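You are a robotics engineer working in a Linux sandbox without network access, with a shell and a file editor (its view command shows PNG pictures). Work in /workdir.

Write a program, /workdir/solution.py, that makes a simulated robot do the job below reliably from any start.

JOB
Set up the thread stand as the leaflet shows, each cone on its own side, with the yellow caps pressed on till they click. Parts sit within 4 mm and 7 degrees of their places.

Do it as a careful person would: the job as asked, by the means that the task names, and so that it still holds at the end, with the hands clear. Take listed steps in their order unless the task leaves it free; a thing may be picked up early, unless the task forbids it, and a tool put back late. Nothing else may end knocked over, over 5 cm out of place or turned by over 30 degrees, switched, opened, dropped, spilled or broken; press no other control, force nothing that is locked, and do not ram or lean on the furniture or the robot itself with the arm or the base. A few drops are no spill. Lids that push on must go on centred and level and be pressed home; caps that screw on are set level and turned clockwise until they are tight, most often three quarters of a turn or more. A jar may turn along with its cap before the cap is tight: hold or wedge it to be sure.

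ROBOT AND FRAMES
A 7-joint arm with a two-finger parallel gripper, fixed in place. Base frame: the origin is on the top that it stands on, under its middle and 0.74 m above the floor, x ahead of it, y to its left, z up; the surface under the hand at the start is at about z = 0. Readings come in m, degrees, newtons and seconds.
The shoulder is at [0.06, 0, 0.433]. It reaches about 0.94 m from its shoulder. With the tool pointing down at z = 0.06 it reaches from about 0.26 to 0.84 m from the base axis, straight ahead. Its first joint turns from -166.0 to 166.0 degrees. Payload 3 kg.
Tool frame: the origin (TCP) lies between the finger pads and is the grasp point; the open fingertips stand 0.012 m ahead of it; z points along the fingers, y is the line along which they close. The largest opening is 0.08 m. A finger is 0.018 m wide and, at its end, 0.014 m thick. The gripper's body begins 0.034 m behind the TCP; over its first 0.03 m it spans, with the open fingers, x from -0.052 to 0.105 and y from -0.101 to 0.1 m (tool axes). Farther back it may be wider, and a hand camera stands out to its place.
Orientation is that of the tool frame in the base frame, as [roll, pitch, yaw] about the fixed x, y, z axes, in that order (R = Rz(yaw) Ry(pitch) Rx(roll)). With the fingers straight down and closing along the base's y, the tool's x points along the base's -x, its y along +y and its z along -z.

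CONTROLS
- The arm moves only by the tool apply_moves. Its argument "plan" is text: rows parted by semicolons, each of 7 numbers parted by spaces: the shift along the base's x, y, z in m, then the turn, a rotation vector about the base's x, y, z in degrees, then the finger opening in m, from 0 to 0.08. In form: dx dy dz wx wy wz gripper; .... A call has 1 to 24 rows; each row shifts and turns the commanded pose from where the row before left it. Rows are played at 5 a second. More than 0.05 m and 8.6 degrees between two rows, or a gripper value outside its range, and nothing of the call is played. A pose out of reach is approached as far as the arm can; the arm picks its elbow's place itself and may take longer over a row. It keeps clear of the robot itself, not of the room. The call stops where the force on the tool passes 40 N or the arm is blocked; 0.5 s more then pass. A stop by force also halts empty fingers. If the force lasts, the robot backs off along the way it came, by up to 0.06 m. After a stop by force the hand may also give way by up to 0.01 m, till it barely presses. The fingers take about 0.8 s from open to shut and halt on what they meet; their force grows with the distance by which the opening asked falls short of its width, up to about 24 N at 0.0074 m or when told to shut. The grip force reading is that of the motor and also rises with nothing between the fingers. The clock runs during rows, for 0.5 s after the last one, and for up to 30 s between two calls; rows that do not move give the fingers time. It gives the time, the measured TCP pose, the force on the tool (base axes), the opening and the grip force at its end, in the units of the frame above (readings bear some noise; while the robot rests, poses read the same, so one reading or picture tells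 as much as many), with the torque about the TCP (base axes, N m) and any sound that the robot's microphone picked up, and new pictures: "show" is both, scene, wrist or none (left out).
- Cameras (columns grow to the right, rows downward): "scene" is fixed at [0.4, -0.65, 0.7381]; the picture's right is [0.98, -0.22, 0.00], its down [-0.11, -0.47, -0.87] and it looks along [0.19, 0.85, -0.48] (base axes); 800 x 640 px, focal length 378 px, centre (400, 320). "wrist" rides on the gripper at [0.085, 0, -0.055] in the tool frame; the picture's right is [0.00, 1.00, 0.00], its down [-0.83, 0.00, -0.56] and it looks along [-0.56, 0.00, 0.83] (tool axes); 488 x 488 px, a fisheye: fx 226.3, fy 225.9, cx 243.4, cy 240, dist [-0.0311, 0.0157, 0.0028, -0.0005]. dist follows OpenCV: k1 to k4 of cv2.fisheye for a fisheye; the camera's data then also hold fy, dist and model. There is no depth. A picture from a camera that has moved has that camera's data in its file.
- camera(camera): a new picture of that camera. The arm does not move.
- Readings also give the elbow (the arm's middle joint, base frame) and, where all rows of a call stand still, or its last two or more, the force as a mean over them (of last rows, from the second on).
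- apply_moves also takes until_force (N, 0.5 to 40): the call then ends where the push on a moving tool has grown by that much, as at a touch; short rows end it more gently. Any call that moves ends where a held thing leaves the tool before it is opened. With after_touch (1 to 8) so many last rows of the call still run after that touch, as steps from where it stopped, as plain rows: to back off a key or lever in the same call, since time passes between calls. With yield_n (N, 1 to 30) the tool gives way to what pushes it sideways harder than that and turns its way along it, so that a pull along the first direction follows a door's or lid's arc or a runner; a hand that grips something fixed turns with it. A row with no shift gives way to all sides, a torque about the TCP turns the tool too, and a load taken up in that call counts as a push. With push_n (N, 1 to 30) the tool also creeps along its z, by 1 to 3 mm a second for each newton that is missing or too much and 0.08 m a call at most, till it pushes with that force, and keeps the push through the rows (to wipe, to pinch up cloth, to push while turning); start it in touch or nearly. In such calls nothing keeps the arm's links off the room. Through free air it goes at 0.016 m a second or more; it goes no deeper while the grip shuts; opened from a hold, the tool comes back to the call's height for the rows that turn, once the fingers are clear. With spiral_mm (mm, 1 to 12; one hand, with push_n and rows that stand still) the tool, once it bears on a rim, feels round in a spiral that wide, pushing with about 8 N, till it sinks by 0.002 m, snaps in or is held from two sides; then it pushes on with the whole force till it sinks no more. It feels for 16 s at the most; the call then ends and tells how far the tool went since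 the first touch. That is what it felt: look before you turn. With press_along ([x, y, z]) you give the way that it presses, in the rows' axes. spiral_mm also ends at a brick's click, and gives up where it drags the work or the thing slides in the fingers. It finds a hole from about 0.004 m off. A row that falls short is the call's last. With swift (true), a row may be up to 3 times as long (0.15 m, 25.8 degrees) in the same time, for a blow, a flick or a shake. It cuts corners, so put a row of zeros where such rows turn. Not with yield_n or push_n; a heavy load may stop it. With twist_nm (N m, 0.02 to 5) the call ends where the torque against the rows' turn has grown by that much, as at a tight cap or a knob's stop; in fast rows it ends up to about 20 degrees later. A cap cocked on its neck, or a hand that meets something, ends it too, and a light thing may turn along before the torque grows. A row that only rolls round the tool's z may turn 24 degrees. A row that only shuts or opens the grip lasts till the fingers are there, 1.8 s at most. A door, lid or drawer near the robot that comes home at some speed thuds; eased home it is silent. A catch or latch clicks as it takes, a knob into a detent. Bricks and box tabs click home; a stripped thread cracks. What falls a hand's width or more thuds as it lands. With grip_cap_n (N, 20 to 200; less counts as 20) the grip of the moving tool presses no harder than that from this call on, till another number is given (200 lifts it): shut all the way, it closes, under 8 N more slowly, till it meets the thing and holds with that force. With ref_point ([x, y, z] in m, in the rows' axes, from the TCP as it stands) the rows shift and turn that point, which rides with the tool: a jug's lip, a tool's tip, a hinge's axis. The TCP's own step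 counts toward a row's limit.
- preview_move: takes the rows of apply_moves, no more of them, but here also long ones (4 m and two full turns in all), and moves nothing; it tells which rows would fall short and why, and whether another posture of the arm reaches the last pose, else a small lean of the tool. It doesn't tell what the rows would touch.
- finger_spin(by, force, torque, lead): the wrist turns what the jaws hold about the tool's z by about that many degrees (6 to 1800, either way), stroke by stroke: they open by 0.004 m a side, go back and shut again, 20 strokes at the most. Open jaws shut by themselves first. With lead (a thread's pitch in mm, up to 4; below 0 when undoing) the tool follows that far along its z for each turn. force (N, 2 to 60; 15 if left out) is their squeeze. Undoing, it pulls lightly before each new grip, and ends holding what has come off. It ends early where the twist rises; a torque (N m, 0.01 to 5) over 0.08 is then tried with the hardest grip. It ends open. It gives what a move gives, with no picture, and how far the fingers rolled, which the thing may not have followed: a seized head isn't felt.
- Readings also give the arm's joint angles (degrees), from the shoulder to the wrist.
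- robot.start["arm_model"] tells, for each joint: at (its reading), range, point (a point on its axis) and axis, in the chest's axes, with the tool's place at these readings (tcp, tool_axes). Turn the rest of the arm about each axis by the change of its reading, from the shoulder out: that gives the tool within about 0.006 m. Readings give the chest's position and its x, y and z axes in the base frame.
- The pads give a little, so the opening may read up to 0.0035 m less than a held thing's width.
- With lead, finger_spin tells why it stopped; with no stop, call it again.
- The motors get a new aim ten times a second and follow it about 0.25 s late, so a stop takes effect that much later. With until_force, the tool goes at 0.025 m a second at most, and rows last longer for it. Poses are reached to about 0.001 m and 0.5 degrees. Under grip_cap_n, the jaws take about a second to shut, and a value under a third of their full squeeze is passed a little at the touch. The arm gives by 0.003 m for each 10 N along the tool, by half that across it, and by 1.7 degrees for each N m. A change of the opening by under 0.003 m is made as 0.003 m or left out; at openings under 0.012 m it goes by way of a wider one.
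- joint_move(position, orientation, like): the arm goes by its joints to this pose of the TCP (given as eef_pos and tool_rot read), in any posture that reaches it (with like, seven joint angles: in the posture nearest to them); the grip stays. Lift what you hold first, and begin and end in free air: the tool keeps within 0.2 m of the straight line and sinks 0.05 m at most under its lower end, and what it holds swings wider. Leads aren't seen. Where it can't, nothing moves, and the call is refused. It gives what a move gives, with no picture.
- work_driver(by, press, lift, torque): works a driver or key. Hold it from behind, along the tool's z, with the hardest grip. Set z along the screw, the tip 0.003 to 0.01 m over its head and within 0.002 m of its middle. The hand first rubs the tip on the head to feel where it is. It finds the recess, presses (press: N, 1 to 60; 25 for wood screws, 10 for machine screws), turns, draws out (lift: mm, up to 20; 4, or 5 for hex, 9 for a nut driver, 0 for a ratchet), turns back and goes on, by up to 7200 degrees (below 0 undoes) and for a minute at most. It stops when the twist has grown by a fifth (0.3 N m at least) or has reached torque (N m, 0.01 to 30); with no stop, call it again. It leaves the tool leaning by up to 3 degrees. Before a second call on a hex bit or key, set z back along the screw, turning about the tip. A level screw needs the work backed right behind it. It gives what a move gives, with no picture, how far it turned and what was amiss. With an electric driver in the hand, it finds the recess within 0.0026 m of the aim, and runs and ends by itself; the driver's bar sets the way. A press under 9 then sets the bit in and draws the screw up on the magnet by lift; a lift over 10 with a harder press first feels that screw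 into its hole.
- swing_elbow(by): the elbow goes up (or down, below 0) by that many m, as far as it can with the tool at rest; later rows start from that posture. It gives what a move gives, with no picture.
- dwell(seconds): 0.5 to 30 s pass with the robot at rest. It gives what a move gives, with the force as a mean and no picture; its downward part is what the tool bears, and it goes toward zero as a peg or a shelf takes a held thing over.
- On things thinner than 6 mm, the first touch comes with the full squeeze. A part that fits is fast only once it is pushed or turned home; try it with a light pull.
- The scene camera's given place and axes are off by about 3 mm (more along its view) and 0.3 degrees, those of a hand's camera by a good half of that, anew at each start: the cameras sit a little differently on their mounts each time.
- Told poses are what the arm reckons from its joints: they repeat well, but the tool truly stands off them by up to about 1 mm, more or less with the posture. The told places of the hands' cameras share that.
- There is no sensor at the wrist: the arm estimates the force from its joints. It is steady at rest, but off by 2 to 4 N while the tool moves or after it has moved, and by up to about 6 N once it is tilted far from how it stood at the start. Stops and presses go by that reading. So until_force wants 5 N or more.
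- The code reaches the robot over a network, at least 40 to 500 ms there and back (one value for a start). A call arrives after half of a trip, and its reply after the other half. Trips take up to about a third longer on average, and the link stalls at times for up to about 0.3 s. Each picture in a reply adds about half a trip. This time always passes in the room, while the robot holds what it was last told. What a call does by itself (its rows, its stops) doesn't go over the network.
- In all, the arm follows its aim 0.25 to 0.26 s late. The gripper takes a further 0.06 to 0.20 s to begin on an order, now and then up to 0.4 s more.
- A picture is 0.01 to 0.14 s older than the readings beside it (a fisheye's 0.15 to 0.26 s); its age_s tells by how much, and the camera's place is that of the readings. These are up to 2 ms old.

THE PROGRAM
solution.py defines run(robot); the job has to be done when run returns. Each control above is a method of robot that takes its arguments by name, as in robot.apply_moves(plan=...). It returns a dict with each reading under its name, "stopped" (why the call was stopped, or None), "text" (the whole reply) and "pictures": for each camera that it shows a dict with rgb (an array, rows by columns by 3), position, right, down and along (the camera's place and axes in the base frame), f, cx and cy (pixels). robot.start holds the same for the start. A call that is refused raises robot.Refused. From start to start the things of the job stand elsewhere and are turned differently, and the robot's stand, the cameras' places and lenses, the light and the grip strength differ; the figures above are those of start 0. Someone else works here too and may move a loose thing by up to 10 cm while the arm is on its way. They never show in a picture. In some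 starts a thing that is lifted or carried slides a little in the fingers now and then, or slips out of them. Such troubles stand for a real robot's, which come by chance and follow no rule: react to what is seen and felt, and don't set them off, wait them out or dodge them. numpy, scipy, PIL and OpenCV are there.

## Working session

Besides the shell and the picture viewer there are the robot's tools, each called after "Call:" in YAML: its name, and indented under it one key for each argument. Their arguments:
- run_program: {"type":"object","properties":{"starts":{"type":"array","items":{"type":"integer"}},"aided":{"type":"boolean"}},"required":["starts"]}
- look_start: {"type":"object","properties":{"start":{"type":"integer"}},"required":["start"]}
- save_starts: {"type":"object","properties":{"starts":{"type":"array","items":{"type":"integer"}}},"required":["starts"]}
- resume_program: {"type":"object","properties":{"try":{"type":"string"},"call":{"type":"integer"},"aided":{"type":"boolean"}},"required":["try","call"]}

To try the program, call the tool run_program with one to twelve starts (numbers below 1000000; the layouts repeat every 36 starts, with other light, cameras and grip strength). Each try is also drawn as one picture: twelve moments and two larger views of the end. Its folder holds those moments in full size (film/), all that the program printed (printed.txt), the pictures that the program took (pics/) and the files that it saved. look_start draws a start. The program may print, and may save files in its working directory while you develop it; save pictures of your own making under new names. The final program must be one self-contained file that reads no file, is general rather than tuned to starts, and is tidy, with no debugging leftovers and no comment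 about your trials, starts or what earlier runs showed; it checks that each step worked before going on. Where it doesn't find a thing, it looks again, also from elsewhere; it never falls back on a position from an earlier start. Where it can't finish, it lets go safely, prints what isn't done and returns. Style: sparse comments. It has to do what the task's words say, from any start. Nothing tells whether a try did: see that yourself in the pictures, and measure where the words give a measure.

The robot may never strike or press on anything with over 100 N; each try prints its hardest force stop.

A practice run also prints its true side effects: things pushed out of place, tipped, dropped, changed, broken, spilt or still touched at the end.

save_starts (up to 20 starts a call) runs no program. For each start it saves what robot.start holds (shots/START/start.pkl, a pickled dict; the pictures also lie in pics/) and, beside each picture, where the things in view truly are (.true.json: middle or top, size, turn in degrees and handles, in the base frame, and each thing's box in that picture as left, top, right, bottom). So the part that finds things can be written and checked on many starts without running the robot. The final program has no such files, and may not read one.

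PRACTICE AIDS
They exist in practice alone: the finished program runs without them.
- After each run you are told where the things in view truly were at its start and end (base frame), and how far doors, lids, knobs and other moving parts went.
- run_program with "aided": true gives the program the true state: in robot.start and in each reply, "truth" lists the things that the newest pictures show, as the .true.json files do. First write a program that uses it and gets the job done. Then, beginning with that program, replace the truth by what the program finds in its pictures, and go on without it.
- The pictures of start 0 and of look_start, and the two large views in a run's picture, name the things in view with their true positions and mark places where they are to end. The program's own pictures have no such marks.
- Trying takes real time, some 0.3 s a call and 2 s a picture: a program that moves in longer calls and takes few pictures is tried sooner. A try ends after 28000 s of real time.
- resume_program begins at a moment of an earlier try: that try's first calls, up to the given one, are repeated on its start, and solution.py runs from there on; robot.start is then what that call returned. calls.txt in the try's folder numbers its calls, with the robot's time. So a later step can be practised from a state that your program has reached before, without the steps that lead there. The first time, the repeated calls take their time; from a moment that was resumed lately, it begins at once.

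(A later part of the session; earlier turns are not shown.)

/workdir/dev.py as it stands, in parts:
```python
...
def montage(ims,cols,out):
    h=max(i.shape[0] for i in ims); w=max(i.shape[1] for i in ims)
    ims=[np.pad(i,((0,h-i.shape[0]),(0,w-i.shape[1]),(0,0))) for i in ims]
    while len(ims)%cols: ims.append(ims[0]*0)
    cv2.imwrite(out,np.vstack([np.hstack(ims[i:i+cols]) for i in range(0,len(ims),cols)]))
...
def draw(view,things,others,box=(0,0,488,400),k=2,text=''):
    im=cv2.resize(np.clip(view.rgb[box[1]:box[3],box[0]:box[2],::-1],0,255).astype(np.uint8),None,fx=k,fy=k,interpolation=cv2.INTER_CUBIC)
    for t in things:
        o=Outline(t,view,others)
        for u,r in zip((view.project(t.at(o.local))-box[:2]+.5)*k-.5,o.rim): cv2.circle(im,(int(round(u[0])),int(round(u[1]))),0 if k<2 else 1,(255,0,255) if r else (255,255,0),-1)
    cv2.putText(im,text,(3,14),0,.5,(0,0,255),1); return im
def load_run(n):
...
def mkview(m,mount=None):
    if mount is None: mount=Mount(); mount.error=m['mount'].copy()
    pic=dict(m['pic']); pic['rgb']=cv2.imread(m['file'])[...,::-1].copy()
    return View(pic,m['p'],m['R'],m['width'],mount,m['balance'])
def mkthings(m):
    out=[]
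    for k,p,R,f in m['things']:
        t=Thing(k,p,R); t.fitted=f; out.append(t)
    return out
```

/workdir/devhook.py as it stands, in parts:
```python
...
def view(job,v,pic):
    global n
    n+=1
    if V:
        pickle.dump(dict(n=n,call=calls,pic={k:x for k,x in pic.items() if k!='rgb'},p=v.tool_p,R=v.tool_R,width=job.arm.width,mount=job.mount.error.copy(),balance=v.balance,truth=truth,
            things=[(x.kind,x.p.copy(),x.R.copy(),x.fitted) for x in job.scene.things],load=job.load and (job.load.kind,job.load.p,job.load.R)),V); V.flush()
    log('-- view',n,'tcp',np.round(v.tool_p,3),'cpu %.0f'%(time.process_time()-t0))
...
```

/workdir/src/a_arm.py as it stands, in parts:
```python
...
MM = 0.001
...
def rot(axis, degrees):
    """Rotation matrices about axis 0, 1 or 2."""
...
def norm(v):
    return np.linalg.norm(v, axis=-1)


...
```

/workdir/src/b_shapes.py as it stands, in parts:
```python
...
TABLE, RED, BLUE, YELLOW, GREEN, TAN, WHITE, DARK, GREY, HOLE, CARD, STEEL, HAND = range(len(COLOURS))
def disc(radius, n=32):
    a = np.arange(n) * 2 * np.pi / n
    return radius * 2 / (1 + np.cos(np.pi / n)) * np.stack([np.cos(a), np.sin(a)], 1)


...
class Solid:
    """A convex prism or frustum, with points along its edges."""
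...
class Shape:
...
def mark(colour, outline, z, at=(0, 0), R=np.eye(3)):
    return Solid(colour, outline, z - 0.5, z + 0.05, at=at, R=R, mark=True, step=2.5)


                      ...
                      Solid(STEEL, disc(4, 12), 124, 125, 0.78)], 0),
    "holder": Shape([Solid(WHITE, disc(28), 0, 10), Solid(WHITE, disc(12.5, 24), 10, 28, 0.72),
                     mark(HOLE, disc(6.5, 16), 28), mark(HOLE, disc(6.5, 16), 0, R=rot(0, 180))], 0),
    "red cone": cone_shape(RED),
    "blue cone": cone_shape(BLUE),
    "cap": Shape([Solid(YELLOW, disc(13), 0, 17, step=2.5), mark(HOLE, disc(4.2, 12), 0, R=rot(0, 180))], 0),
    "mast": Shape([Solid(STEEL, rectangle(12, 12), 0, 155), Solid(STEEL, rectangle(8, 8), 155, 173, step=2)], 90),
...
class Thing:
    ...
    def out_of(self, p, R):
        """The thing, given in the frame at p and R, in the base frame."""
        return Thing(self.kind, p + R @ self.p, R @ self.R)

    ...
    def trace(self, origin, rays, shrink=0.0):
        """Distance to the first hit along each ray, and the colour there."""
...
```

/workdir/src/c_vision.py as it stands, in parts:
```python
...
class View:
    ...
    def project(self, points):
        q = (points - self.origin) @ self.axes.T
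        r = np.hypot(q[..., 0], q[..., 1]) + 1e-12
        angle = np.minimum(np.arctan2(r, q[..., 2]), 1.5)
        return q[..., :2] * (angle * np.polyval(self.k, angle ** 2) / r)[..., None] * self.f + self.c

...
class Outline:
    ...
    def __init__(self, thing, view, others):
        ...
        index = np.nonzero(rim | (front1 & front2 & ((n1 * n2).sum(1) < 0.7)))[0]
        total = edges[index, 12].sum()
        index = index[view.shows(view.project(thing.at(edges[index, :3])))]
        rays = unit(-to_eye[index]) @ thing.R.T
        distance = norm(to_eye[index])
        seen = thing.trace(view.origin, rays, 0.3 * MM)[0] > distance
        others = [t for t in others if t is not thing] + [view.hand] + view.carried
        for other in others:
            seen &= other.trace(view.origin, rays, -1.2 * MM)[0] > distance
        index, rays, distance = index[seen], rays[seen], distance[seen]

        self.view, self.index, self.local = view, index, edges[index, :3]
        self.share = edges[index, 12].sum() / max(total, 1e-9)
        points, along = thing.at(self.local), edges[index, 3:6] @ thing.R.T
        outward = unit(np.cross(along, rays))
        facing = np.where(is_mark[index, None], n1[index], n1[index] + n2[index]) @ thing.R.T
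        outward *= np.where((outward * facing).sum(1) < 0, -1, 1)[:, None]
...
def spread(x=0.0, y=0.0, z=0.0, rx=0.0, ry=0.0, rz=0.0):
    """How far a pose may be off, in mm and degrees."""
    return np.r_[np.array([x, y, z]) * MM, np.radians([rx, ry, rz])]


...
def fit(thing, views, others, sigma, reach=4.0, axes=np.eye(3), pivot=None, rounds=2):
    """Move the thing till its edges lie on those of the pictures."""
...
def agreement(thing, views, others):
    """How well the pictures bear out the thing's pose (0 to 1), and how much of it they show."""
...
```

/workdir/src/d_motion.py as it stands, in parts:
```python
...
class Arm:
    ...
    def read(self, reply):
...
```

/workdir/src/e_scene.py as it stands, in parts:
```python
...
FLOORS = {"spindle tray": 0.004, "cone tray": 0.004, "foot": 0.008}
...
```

Call:
run_program:
  starts: [17]
  aided: true

```text
start 17: the program ran to its end; ended at 334 s after 228 calls; force stops 0; side effects: ts cap0 is still touched; picture: runs/010_start17/film.png
truly, at the start (base frame, m): thread stand foot middle [0.469, -0.283, 0.018], turned 178.0 degrees; cone spindle middle [0.781, -0.337, 0.067], turned -180.0 degrees; cone holder middle [0.761, -0.222, 0.018], turned -180.0 degrees; red thread cone middle [0.154, -0.343, 0.044], turned 175.0 degrees; cone spindle middle [0.711, -0.338, 0.067], turned -180.0 degrees; cone holder middle [0.661, -0.223, 0.018], turned -180.0 degrees; blue thread cone middle [0.263, -0.352, 0.044], turned 175.0 degrees; guide mast middle [0.641, -0.338, 0.091], turned -180.0 degrees; thread guide middle [0.219, -0.22, 0.013], turned 175.0 degrees; spindle cap middle [0.289, -0.279, 0.013], turned 175.0 degrees; spindle cap middle [0.14, -0.267, 0.013], turned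 175.0 degrees; thread cone tray middle [0.214, -0.278, 0.007], turned 175.0 degrees; thread stand leaflet middle [0.49, -0.555, 0.133], turned 180.0 degrees; spindle tray middle [0.711, -0.268, 0.014], turned -180.0 degrees
truly, at the end (base frame, m): thread stand foot middle [0.469, -0.283, 0.018], turned 178.0 degrees; cone spindle middle [0.415, -0.297, 0.016], turned 82.0 degrees; cone holder middle [0.414, -0.265, 0.042], turned 163.0 degrees; red thread cone middle [0.525, -0.266, 0.078], turned -142.0 degrees; cone spindle middle [0.524, -0.267, 0.073], turned 175.0 degrees; cone holder middle [0.524, -0.267, 0.042], turned 163.0 degrees; blue thread cone middle [0.414, -0.264, 0.078], turned -168.0 degrees; guide mast middle [0.642, -0.338, 0.091], turned -180.0 degrees; thread guide middle [0.219, -0.22, 0.013], turned 175.0 degrees; spindle cap middle [0.52, -0.266, 0.182], turned -167.0 degrees; spindle cap middle [0.14, -0.267, 0.013], turned 175.0 degrees; spindle tray middle [0.711, -0.268, 0.014], turned -180.0 degrees; thread stand leaflet middle [0.49, -0.555, 0.133], turned 180.0 degrees; thread cone tray middle [0.214, -0.278, 0.007], turned 175.0 degrees
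cap, left: the cap won't go on
```

```bash
cd /workdir; grep -v -e 'follow' -e discover -e '-- view' -e travel runs/010_start17/log.txt | cut -c1-130 | head -230
```

```text
  49.0 c21    calibrated spindle tray 0.81 err   1.5  -1.3   0.0 yaw  0.3 lean 0.0/0 7
  49.0 c21    calibrated cone tray 0.64 err   1.0   0.6   0.7 yaw  0.3 lean 0.0/0 5
  49.0 c21    calibrated foot 0.67 err   0.2  -1.1   0.2 yaw  0.2 lean 0.0/0 9
  49.0 c21    calibrated red cone 0.92 err   1.0  -0.6   0.2 lean 0.0/0 2
  49.0 c21    calibrated blue cone 0.81 err   1.5  -0.2  -0.1 lean 0.0/0 4
  49.0 c21    calibrated holder 0.66 err   0.9  -2.0  -0.3 lean 0.0/0 6
  49.0 c21    calibrated holder 0.64 err   0.7  -2.4  -0.0 lean 0.0/0 5
  49.0 c21    calibrated cap 0.75 err   2.0   0.5  -0.9 lean 0.0/0 6
  49.0 c21    calibrated cap 0.78 err   1.1  -0.6  -0.7 lean 0.0/0 3
  49.0 c21 mount [-0.69  0.27  1.76  0.07 -0.25  0.07]
  49.0 c21 pick spindle left cost 0.34 tilt 0 14
  57.7 c25    aim spindle 0.00 err   0.7  -1.0  -0.5 lean 0.9/0
  61.8 c27    aim spindle 0.00 err   0.4  -0.9  -0.6 lean 1.1/0
  65.0 c29    between spindle 0.63 err   0.8  -0.5  -0.7 lean 1.5/0
  66.3 c30 gripped 0.0119 in tool [ 0.2  0.2 99.7]
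  68.6 c32    held spindle 0.57 err  -0.2  -1.1  -0.5 lean 1.9/0
  68.6 c32      slid spindle 0.65 err   4.3   1.6  -3.8 lean 1.6/0
  68.6 c32 load [ -4.9  -1.  102.8] [-0.01   0.003 -1.   ] 0.0119
  68.6 c32 put spindle left cost 0.11 yaw 0
  73.3 c35    held spindle 0.57 err   4.7   0.9  -1.9 lean 0.2/2
  73.3 c35 load [ -4.2  -1.  101.4] [-0.012  0.003 -1.   ] 0.0119
  75.9 c37    held spindle 0.56 err   3.0   0.7  -1.6 lean 0.3/2
  75.9 c37 load [ -3.7  -1.1 101.2] [-0.01   0.003 -1.   ] 0.0119
  78.3 c39 entered 10.7 of 0.018000000000000002 short 0.0 [1.9 0.3 2.5]
  79.7 c40    stopped: stopped in row 3: the force on the tool changed by as much as was asked; the commanded pose now lies on the
  79.7 c40 down -0.8 [-1.2 -0.1  1.5] 0
  83.9 c44    seated spindle 0.35 err   1.1   0.2  -1.3 lean 0.5/0 [-0.5  1.5 -1. ]
  83.9 c44 pick spindle right cost 0.99 tilt 15 18
  89.5 c48    aim spindle 0.00 err   0.4  -0.3  -0.5 lean 0.6/0
  93.8 c50    aim spindle 0.00 err   0.5  -0.3  -0.7 lean 0.4/0
  97.1 c52    between spindle 0.66 err   0.7  -0.3  -0.7 lean 0.5/0
  98.3 c53 gripped 0.0119 in tool [-26.1  -0.7  96.3]
 100.7 c55    held spindle 0.63 err   1.4  -0.3  -0.4 lean 0.5/0
 100.7 c55 load [-26.8  -1.   96.3] [ 0.26   0.001 -0.966] 0.0119
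 100.7 c55 put spindle right cost 0.23 yaw 255
 107.5 c59    held spindle 0.26 err  -1.2   0.1   0.4 lean 0.6/1
 107.5 c59 load [-25.5  -0.6  96.1] [ 0.247  0.006 -0.969] 0.0119
 110.1 c61    held spindle 0.23 err   0.4   0.2  -0.2 lean 0.9/1
 110.1 c61      slid spindle 0.33 err  -1.1   0.3  -3.0 lean 4.5/1
 110.1 c61 load [-21.5  -0.7  99.8] [ 0.171  0.006 -0.985] 0.0119
 112.7 c63    stopped: stopped in row 4: the force on the tool changed by as much as was asked; the commanded pose now lies on the
 112.7 c63 entered 15.0 of 0.018000000000000002 short 0.0 [0.1 0.4 1.6]
 113.6 c64 put spindle right cost 0.03 yaw 255
 115.2 c66    held spindle 0.19 err  -0.8  -0.3  -3.0 lean 0.5/5
 115.2 c66      slid spindle 0.29 err   4.3  -1.6  -1.5 lean 6.6/5
 115.2 c66      slid spindle 0.32 err   3.3  -1.5   0.9 lean 9.6/5
 115.2 c66 load [-35.1  -0.4  92.6] [ 0.336  0.002 -0.942] 0.0119
 117.8 c68    held spindle 0.29 err   2.7  -1.3   0.7 lean 0.4/4
 117.8 c68 load [-33.7  -0.1  92.4] [ 0.326  0.001 -0.945] 0.0119
 120.3 c70    stopped: stopped in row 4: the force on the tool changed by as much as was asked; the commanded pose now lies on the
 120.3 c70 entered 18.9 of 0.018000000000000002 short 0.0 [-0.7  0.7  0.1]
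 121.3 c71 put spindle right cost 0.03 yaw 255
 122.8 c73    held spindle 0.19 err   3.1  -1.0   0.8 lean 0.1/4
 122.8 c73 load [-33.8   0.1  92.4] [ 0.33  -0.002 -0.944] 0.0119
 125.4 c75    held spindle 0.26 err   3.0  -0.3   1.0 lean 0.4/4
 125.4 c75 load [-32.7   0.4  92.5] [ 0.32  -0.002 -0.947] 0.0119
 127.7 c77    stopped: stopped in row 3: the force on the tool changed by as much as was asked; the commanded pose now lies on the
 127.7 c77 entered 18.8 of 0.018000000000000002 short 0.0 [ 0.8 -0.4  0.5]
 128.7 c78 put spindle right cost 0.03 yaw 255
 130.3 c80    held spindle 0.20 err   2.6  -1.1   1.7 lean 0.2/4
 130.3 c80 load [-31.8   0.4  92.4] [ 0.314 -0.001 -0.949] 0.0119
 132.9 c82    held spindle 0.24 err   2.6  -0.3   1.5 lean 0.6/4
 132.9 c82      slid spindle 0.29 err  14.7  -3.3   0.2 lean 12.5/4
 132.9 c82 load [-55.9   1.3  84.1] [ 0.514 -0.012 -0.857] 0.0119
 135.8 c84 entered 10.1 of 0.018000000000000002 short 0.0 [ 0.1 -0.3  1.6]
 137.0 c85 down -4.1 [ 0.1  1.6 -0.8] 0
 140.6 c89    seated spindle 0.05 err  -0.5  30.5  56.2 lean 1.4/90 [-0.1 -0.2 -0.5]
 140.6 c89 pick holder left cost 0.18 tilt 0 3
 145.5 c93    aim holder 0.00 err   0.5  -0.7  -0.3 lean 0.0/0
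 149.6 c95    aim holder 0.00 err   0.5  -0.6  -0.3 lean 0.0/0
 152.9 c97    between holder 0.53 err   1.0  -0.2  -0.3 lean 0.0/0
 153.9 c98 gripped 0.0235 in tool [-0.8 -0.1 23.6]
 156.2 c100    held holder 0.64 err   1.5   0.6  -0.2 lean 0.2/0
 156.2 c100 load [-0.8 -0.7 23.6] [-0.005 -0.003 -1.   ] 0.0235
 156.2 c100 put holder left cost 0.06 yaw 165
 160.7 c104    held holder 0.68 err   1.7   0.7  -0.6 lean 0.4/0
 160.7 c104 load [-1.5 -0.6 23.5] [-0.009 -0.005 -1.   ] 0.0235
 164.5 c106    held holder 0.65 err   1.9  -0.1  -0.3 lean 0.2/1
 164.5 c106 load [-1.6 -0.7 23.8] [-0.012 -0.006 -1.   ] 0.0235
 167.1 c108 entered 99.2 of 0.107 short 0.052 [-0.8 -0.2  0.1]
 169.6 c109 down 52.3 [ 0.7 -0.7  0.3] 0
 173.6 c113    seated holder 0.92 err   0.5  -0.3   0.9 lean 0.1/0 [-0.4  0.9  0.7]
 173.6 c113 pick holder right cost 0.17 tilt 0 2
 179.6 c118    aim holder 0.00 err   0.3  -0.2  -0.0 lean 0.0/0
 183.6 c120    aim holder 0.00 err   0.3  -0.1  -0.0 lean 0.0/0
 186.9 c122    between holder 0.61 err   0.2  -0.1  -0.0 lean 0.0/0
 188.1 c123 gripped 0.0238 in tool [-0.   0.3 23.7]
 190.5 c125    held holder 0.67 err   1.0   0.0  -0.2 lean 0.2/0
 190.5 c125 load [-1.1 -0.6 23.9] [-0.001 -0.001 -1.   ] 0.0238
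 190.5 c125 put holder right cost 0.15 yaw 165
 196.2 c129    held holder 0.63 err   1.8  -0.2  -0.5 lean 0.2/0
 196.2 c129 load [-1.3 -0.5 24. ] [-0.006 -0.003 -1.   ] 0.0238
 199.9 c131    held holder 0.61 err   1.4   0.4  -0.2 lean 0.6/0
 199.9 c131 load [-1.1 -0.4 24.3] [-0.012 -0.002 -1.   ] 0.0238
 202.5 c133 entered 98.7 of 0.107 short 0.051 [-0.3 -1.5  0.5]
 205.1 c134 down 50.6 [-0.3 -1.6  0.8] 0
 208.9 c138    seated holder 0.86 err   0.8  -0.9  -1.1 lean 0.1/0 [-0.8 -0.7 -1.3]
 208.9 c138 pick red cone left cost 0.37 tilt 0 22
 212.4 c141    aim red cone 0.00 err   0.5  -0.3   0.2 lean 0.0/0
 216.5 c143    aim red cone 0.00 err   0.5  -0.2   0.2 lean 0.0/0
 219.8 c145    between red cone 0.79 err   0.5   0.1   0.2 lean 0.0/0
 221.5 c146 gripped 0.0411 in tool [-0.1  0.5 66. ]
 223.8 c148    held red cone 0.74 err   1.0   0.0   0.1 lean 0.5/0
 223.8 c148 load [ 0.2  0.3 65.9] [-0.008  0.001 -1.   ] 0.0411
 223.8 c148 put red cone left cost 0.1 yaw 225
 228.3 c151    held red cone 0.78 err   0.7  -0.3  -0.3 lean 0.3/0
 228.3 c151 load [ 0.2 -0.1 65.9] [-0.01  0.   -1.  ] 0.0411
 232.2 c153    held red cone 0.77 err   0.3  -0.8   0.2 lean 0.4/0
 232.2 c153 load [ 0.6 -0.6 66.1] [-0.013  0.001 -1.   ] 0.0411
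 234.7 c155 entered 88.9 of 0.097 short 0.0 [-0.5 -1.   0.9]
 239.4 c156    stopped: stopped in row 19: the force on the tool changed by as much as was asked; the commanded pose now lies on t
 239.4 c156 down -0.4 [-1.3  0.5  1.9] 0
 243.2 c160    seated red cone 0.86 err  -0.4  -0.8   0.3 lean 1.1/0 [-1.   0.6  0.1]
 243.2 c160 pick blue cone right cost 0.1 tilt 0 23
 246.5 c163    aim blue cone 0.00 err   1.4   0.0  -0.1 lean 0.0/0
 250.6 c165    aim blue cone 0.00 err   1.4   0.2  -0.1 lean 0.0/0
 253.9 c167    between blue cone 0.75 err   1.3   0.3  -0.1 lean 0.0/0
 255.7 c168 gripped 0.0405 in tool [-0.4 -0.1 65.9]
 258.0 c170    held blue cone 0.75 err   0.4  -0.1  -0.5 lean 0.6/0
 258.0 c170 load [ 0.2 -0.1 66. ] [-0.01   0.003 -1.   ] 0.0405
 258.0 c170 put blue cone right cost 0.05 yaw 195
 261.6 c173    held blue cone 0.74 err   1.1  -0.4  -0.7 lean 0.2/1
 261.6 c173 load [ 0.3 -0.2 66.3] [-0.013  0.003 -1.   ] 0.0405
 265.4 c175    held blue cone 0.72 err   0.9  -0.4   0.0 lean 0.2/1
 265.4 c175 load [ 0.4 -0.6 66.1] [-0.014  0.004 -1.   ] 0.0405
 267.9 c177 entered 88.8 of 0.097 short 0.0 [-0.1 -0.7 -0.2]
 272.6 c178    stopped: stopped in row 19: the force on the tool changed by as much as was asked; the commanded pose now lies on t
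 272.6 c178 down 0.1 [ 0.3 -0.7  1.7] 0
 276.4 c182    seated blue cone 0.85 err   0.5  -0.8   0.0 lean 1.2/0 [-2.  -0.7 -0.2]
 276.4 c182 pick cap left cost 0.4 tilt 0 23
 279.6 c185    aim cap 0.00 err  -0.0   0.5  -0.9 lean 0.0/0
 283.6 c187      search guide 0.43 err   0.7   0.2  -0.5 yaw  1.0 lean 0.0/0
 283.6 c187    aim cap 0.00 err  -0.2   0.6  -0.9 lean 0.0/0
 287.2 c189    between cap 0.91 err  -0.8   1.0  -0.9 lean 0.0/0
 288.9 c190 gripped 0.0252 in tool [ 0.2 -0.1 13.8]
 291.3 c192    held cap 0.67 err   1.6  -0.6  -1.3 lean 0.3/0
 291.3 c192      slid cap 0.88 err   2.4  -0.8  -1.7 lean 5.9/0
 291.3 c192      slid cap 0.90 err   4.6  -1.4  -3.5 lean 0.4/0
 291.3 c192 load [-5.1  0.  16.4] [-0.008 -0.    -1.   ] 0.0252
 291.3 c192 put cap left cost 0.11 yaw 195
 295.9 c195    held cap 0.87 err   4.6  -0.6  -3.1 lean 0.3/0
 295.9 c195 load [-5.5  0.  16.5] [-0.01 -0.   -1.  ] 0.0252
 298.4 c197    held cap 0.84 err   4.7  -0.8  -3.6 lean 0.3/0
 298.4 c197 load [-5.6 -0.1 16.7] [-0.011  0.    -1.   ] 0.0252
 301.3 c199    stopped: stopped in row 5: the force on the tool changed by as much as was asked; the commanded pose now lies on th
 301.3 c199 entered 7.5 of 0.011 short 0.0 [ 1.4 -1.3  0.7]
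 302.5 c200 put cap left cost 0.04 yaw 195
 304.1 c202    held cap 0.88 err   5.0   0.2  -3.7 lean 0.3/1
 304.1 c202 load [-5.8 -0.2 16.7] [-0.014  0.001 -1.   ] 0.0252
 306.7 c204    held cap 0.83 err   5.3   0.1  -3.6 lean 0.5/1
 306.7 c204 load [-5.7 -0.1 16.8] [-0.017  0.001 -1.   ] 0.0252
 309.6 c206    stopped: stopped in row 5: the force on the tool changed by as much as was asked; the commanded pose now lies on th
 309.6 c206 entered 7.2 of 0.011 short 0.0 [-0.6 -1.1  0.8]
 310.6 c207 put cap left cost 0.04 yaw 195
 312.1 c209    held cap 0.88 err   5.2  -0.1  -3.6 lean 0.1/1
 312.1 c209 load [-5.7 -0.1 17. ] [-0.018  0.    -1.   ] 0.0252
 314.7 c211    held cap 0.85 err   4.8   0.1  -3.6 lean 0.2/1
 314.7 c211 load [-6.  -0.2 16.6] [-0.02   0.001 -1.   ] 0.0252
 317.6 c213    stopped: stopped in row 5: the force on the tool changed by as much as was asked; the commanded pose now lies on th
 317.6 c213 entered 7.4 of 0.011 short 0.0 [-0.7 -0.9  0.6]
 318.5 c214 put cap left cost 0.05 yaw 195
 320.1 c216    held cap 0.84 err   3.8  -0.3  -3.0 lean 0.5/1
 320.1 c216 load [-4.7 -0.3 19.1] [-0.028  0.001 -1.   ] 0.0248
 322.6 c218    held cap 0.82 err   4.9  -0.3  -2.7 lean 0.1/1
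 322.6 c218 load [-5.1 -0.1 19.2] [-0.029 -0.001 -1.   ] 0.0248
 325.5 c220    stopped: stopped in row 5: the force on the tool changed by as much as was asked; the commanded pose now lies on th
 325.5 c220 entered 7.7 of 0.011 short 0.0 [ 0.7 -1.   2.3]
 326.5 c221 put cap left cost 0.02 yaw 195
 328.1 c223    held cap 0.88 err   4.8  -0.6  -2.9 lean 0.2/2
 328.1 c223 load [-5.1 -0.3 19.4] [-0.032  0.001 -0.999] 0.0248
 330.6 c225    held cap 0.84 err   4.5  -0.1  -3.5 lean 0.2/2
 330.6 c225 load [-5.1 -0.4 19.5] [-0.033  0.002 -0.999] 0.0248
 333.4 c227    stopped: stopped in row 5: the force on the tool changed by as much as was asked; the commanded pose now lies on th
 333.4 c227 entered 7.3 of 0.011 short 0.0 [ 0.7 -1.7  0.9]
 334.4 c228 TROUBLE the cap won't go on
```

```bash
cd /workdir; cat > tmp/t9.py <<'E'
exec(open('dev.py').read())
M=load_run(10); 
call={m['call']:n for n,m in M.items()}
ims=[]
for c,box in ((189,(170,250,320,385)),(192,(170,250,320,385)),(195,(170,250,320,385)),(97,(150,250,340,385)),(100,(150,250,340,385)),(104,(150,250,340,385))):
    m=M[call[c]]; v=mkview(m); T=mkthings(m)
    k='cap' if c>150 else 'holder'
    if m['load']: ld=Thing(*M[call[192 if c>150 else 100]]['load']); t=ld.out_of(m['p'],m['R'])
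    else: t=min([t for t in T if t.kind==k],key=lambda t:norm(t.p-m['p']))
    ims.append(draw(v,[t],T,box,3,str(c)))
montage(ims,3,'tmp/a.png')
ims=[]
for c in (32,35,37,55,59,61,66,68):
    m=M[call[c]]; v=mkview(m); v.rgb=255*(v.rgb/255)**.6
    ims.append(draw(v,[],[],(200,130,290,390),3,str(c)))
montage(ims,8,'tmp/b.png')
E
python3 tmp/t9.py
```

```text
(no output)
```

View /workdir/tmp/a.png

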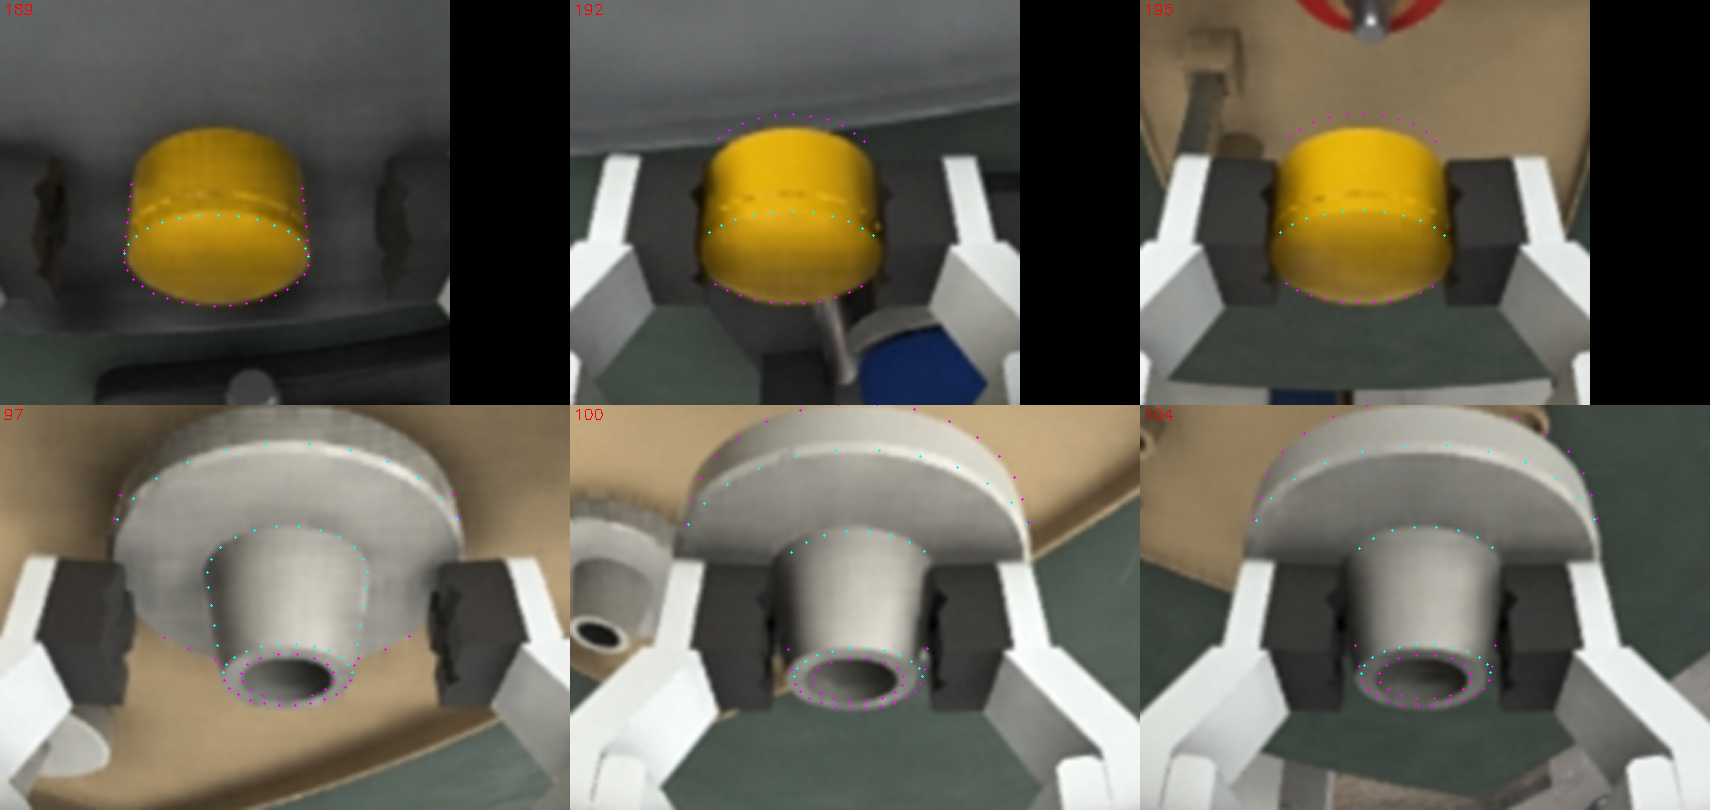

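View /workdir/tmp/b.png

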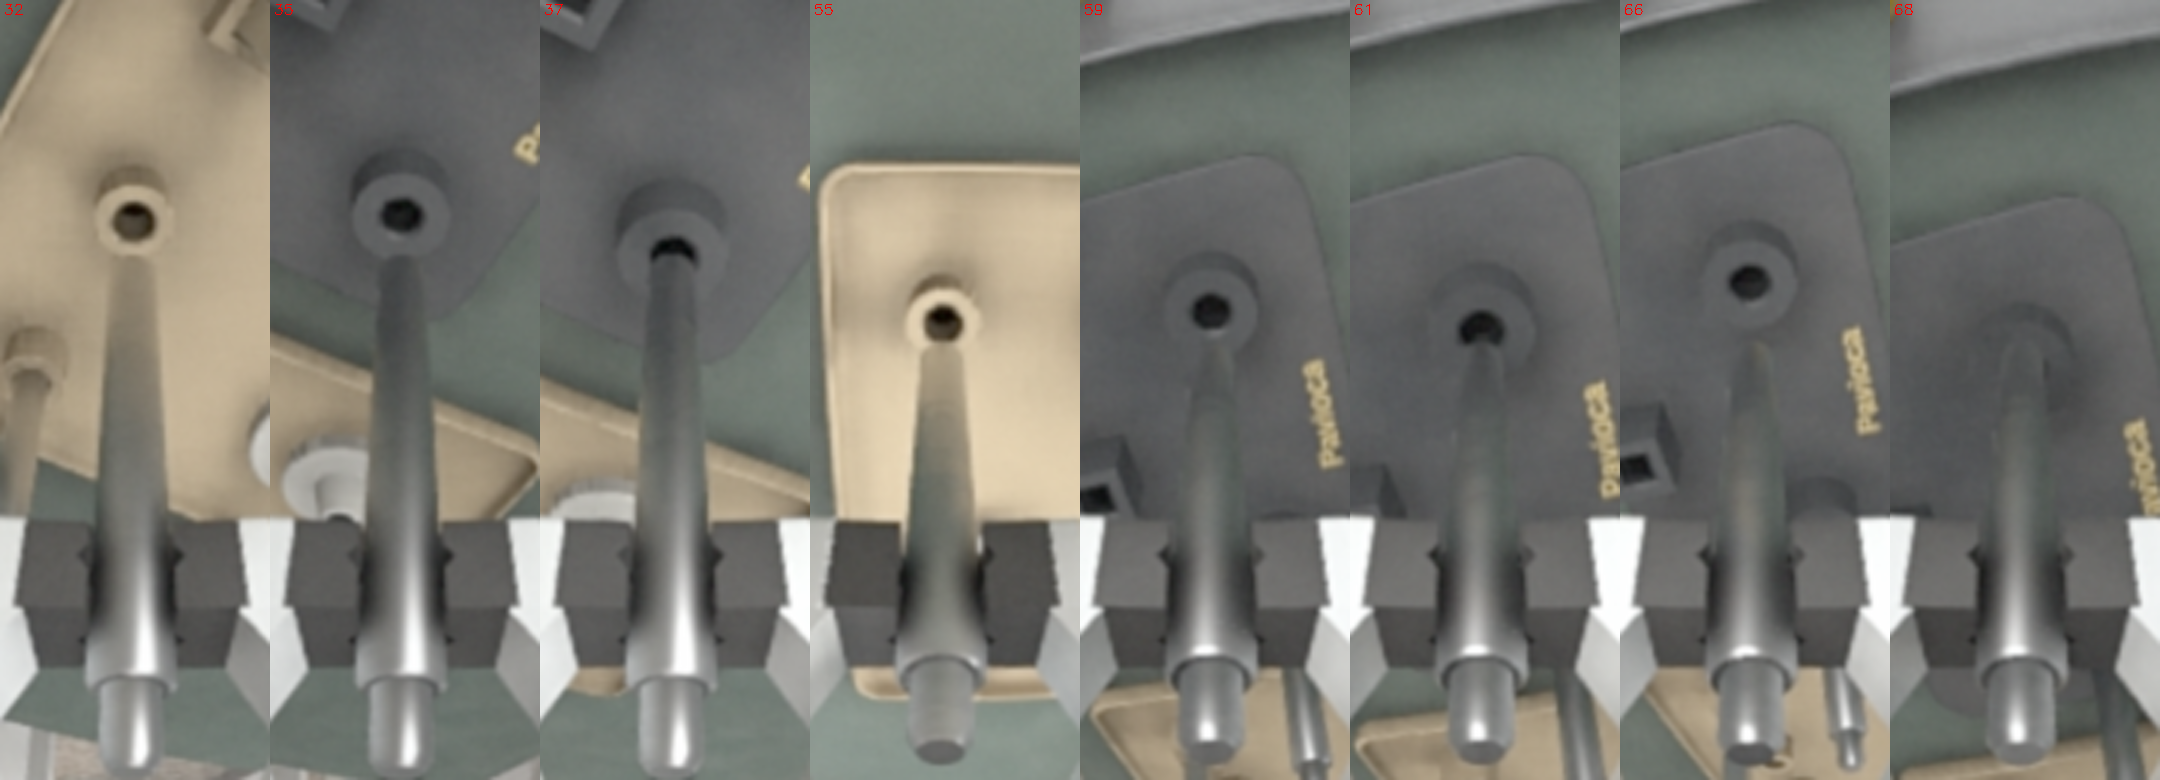

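```bash
cd /workdir; python3 - <<'E'
s=open('src/b_shapes.py').read()
a=s.index('    "holder": Shape'); b=s.index('    "red cone": cone')
s=s[:a]+'''    "holder": Shape([Solid(WHITE, disc(28), 1, 10), Solid(WHITE, disc(27), 0, 1, 28 / 27),
                     Solid(WHITE, disc(12.5, 24), 10, 28, 0.73),
                     mark(HOLE, disc(6.5, 16), 28), mark(HOLE, disc(6.5, 16), 0, R=rot(0, 180))], 0),
'''+s[b:]
s=s.replace('''    "cap": Shape([Solid(YELLOW, disc(13), 0, 17, step=2.5), mark(HOLE, disc(4.2, 12), 0, R=rot(0, 180))], 0),''',
'''    "cap": Shape([Solid(YELLOW, disc(12.3), 0, 13, 1.04), Solid(YELLOW, disc(12.9), 13, 17),
                  mark(HOLE, disc(4.2, 12), 0, R=rot(0, 180))], 0),''')
open('src/b_shapes.py','w').write(s)
s=open('src/c_vision.py').read()
s=s.replace('''            seen &= other.trace(view.origin, rays, -1.2 * MM)[0] > distance''','''            seen &= other.trace(view.origin, rays, (0.8 if other.kind in FLOORS else -1.2) * MM)[0] > distance''')
open('src/c_vision.py','w').write(s)
E
cat > tmp/t9.py <<'E'
exec(open('dev.py').read())
M=load_run(10); 
call={m['call']:n for n,m in M.items()}
ims=[]
for c,k,h in ((187,'cap',55),(189,'cap',70),(95,'holder',80),(97,'holder',110),(143,'red cone',100),(145,'red cone',120)):
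    m=M[call[c]]; v=mkview(m); T=mkthings(m)
    t=min([t for t in T if t.kind==k],key=lambda t:norm(t.p-m['p']))
    t.p[2]=.004; t.R=np.eye(3); fit(t,[v],T,spread(3,3),3); u=v.project(t.middle).astype(int); print(k,agreement(t,[v],T))
    ims.append(cv2.resize(draw(v,[t],T,(u[0]-h,u[1]-h,u[0]+h,u[1]+h),600//(2*h)+1,str(c)),(600,600)))
montage(ims,3,'tmp/a.png')
E
python3 tmp/t9.py
```

```text
cap (np.float64(0.8950113992899786), np.float64(0.8496121109146055))
cap (np.float64(0.6957466886441466), np.float64(0.8496121109146055))
holder (np.float64(0.720164466588625), np.float64(0.8377767529938405))
holder (np.float64(0.6223057924787225), np.float64(0.7116031164334942))
red cone (np.float64(0.887382464980676), np.float64(0.8584654132938826))
red cone (np.float64(0.8064895976699982), np.float64(0.8193330279182554))
```

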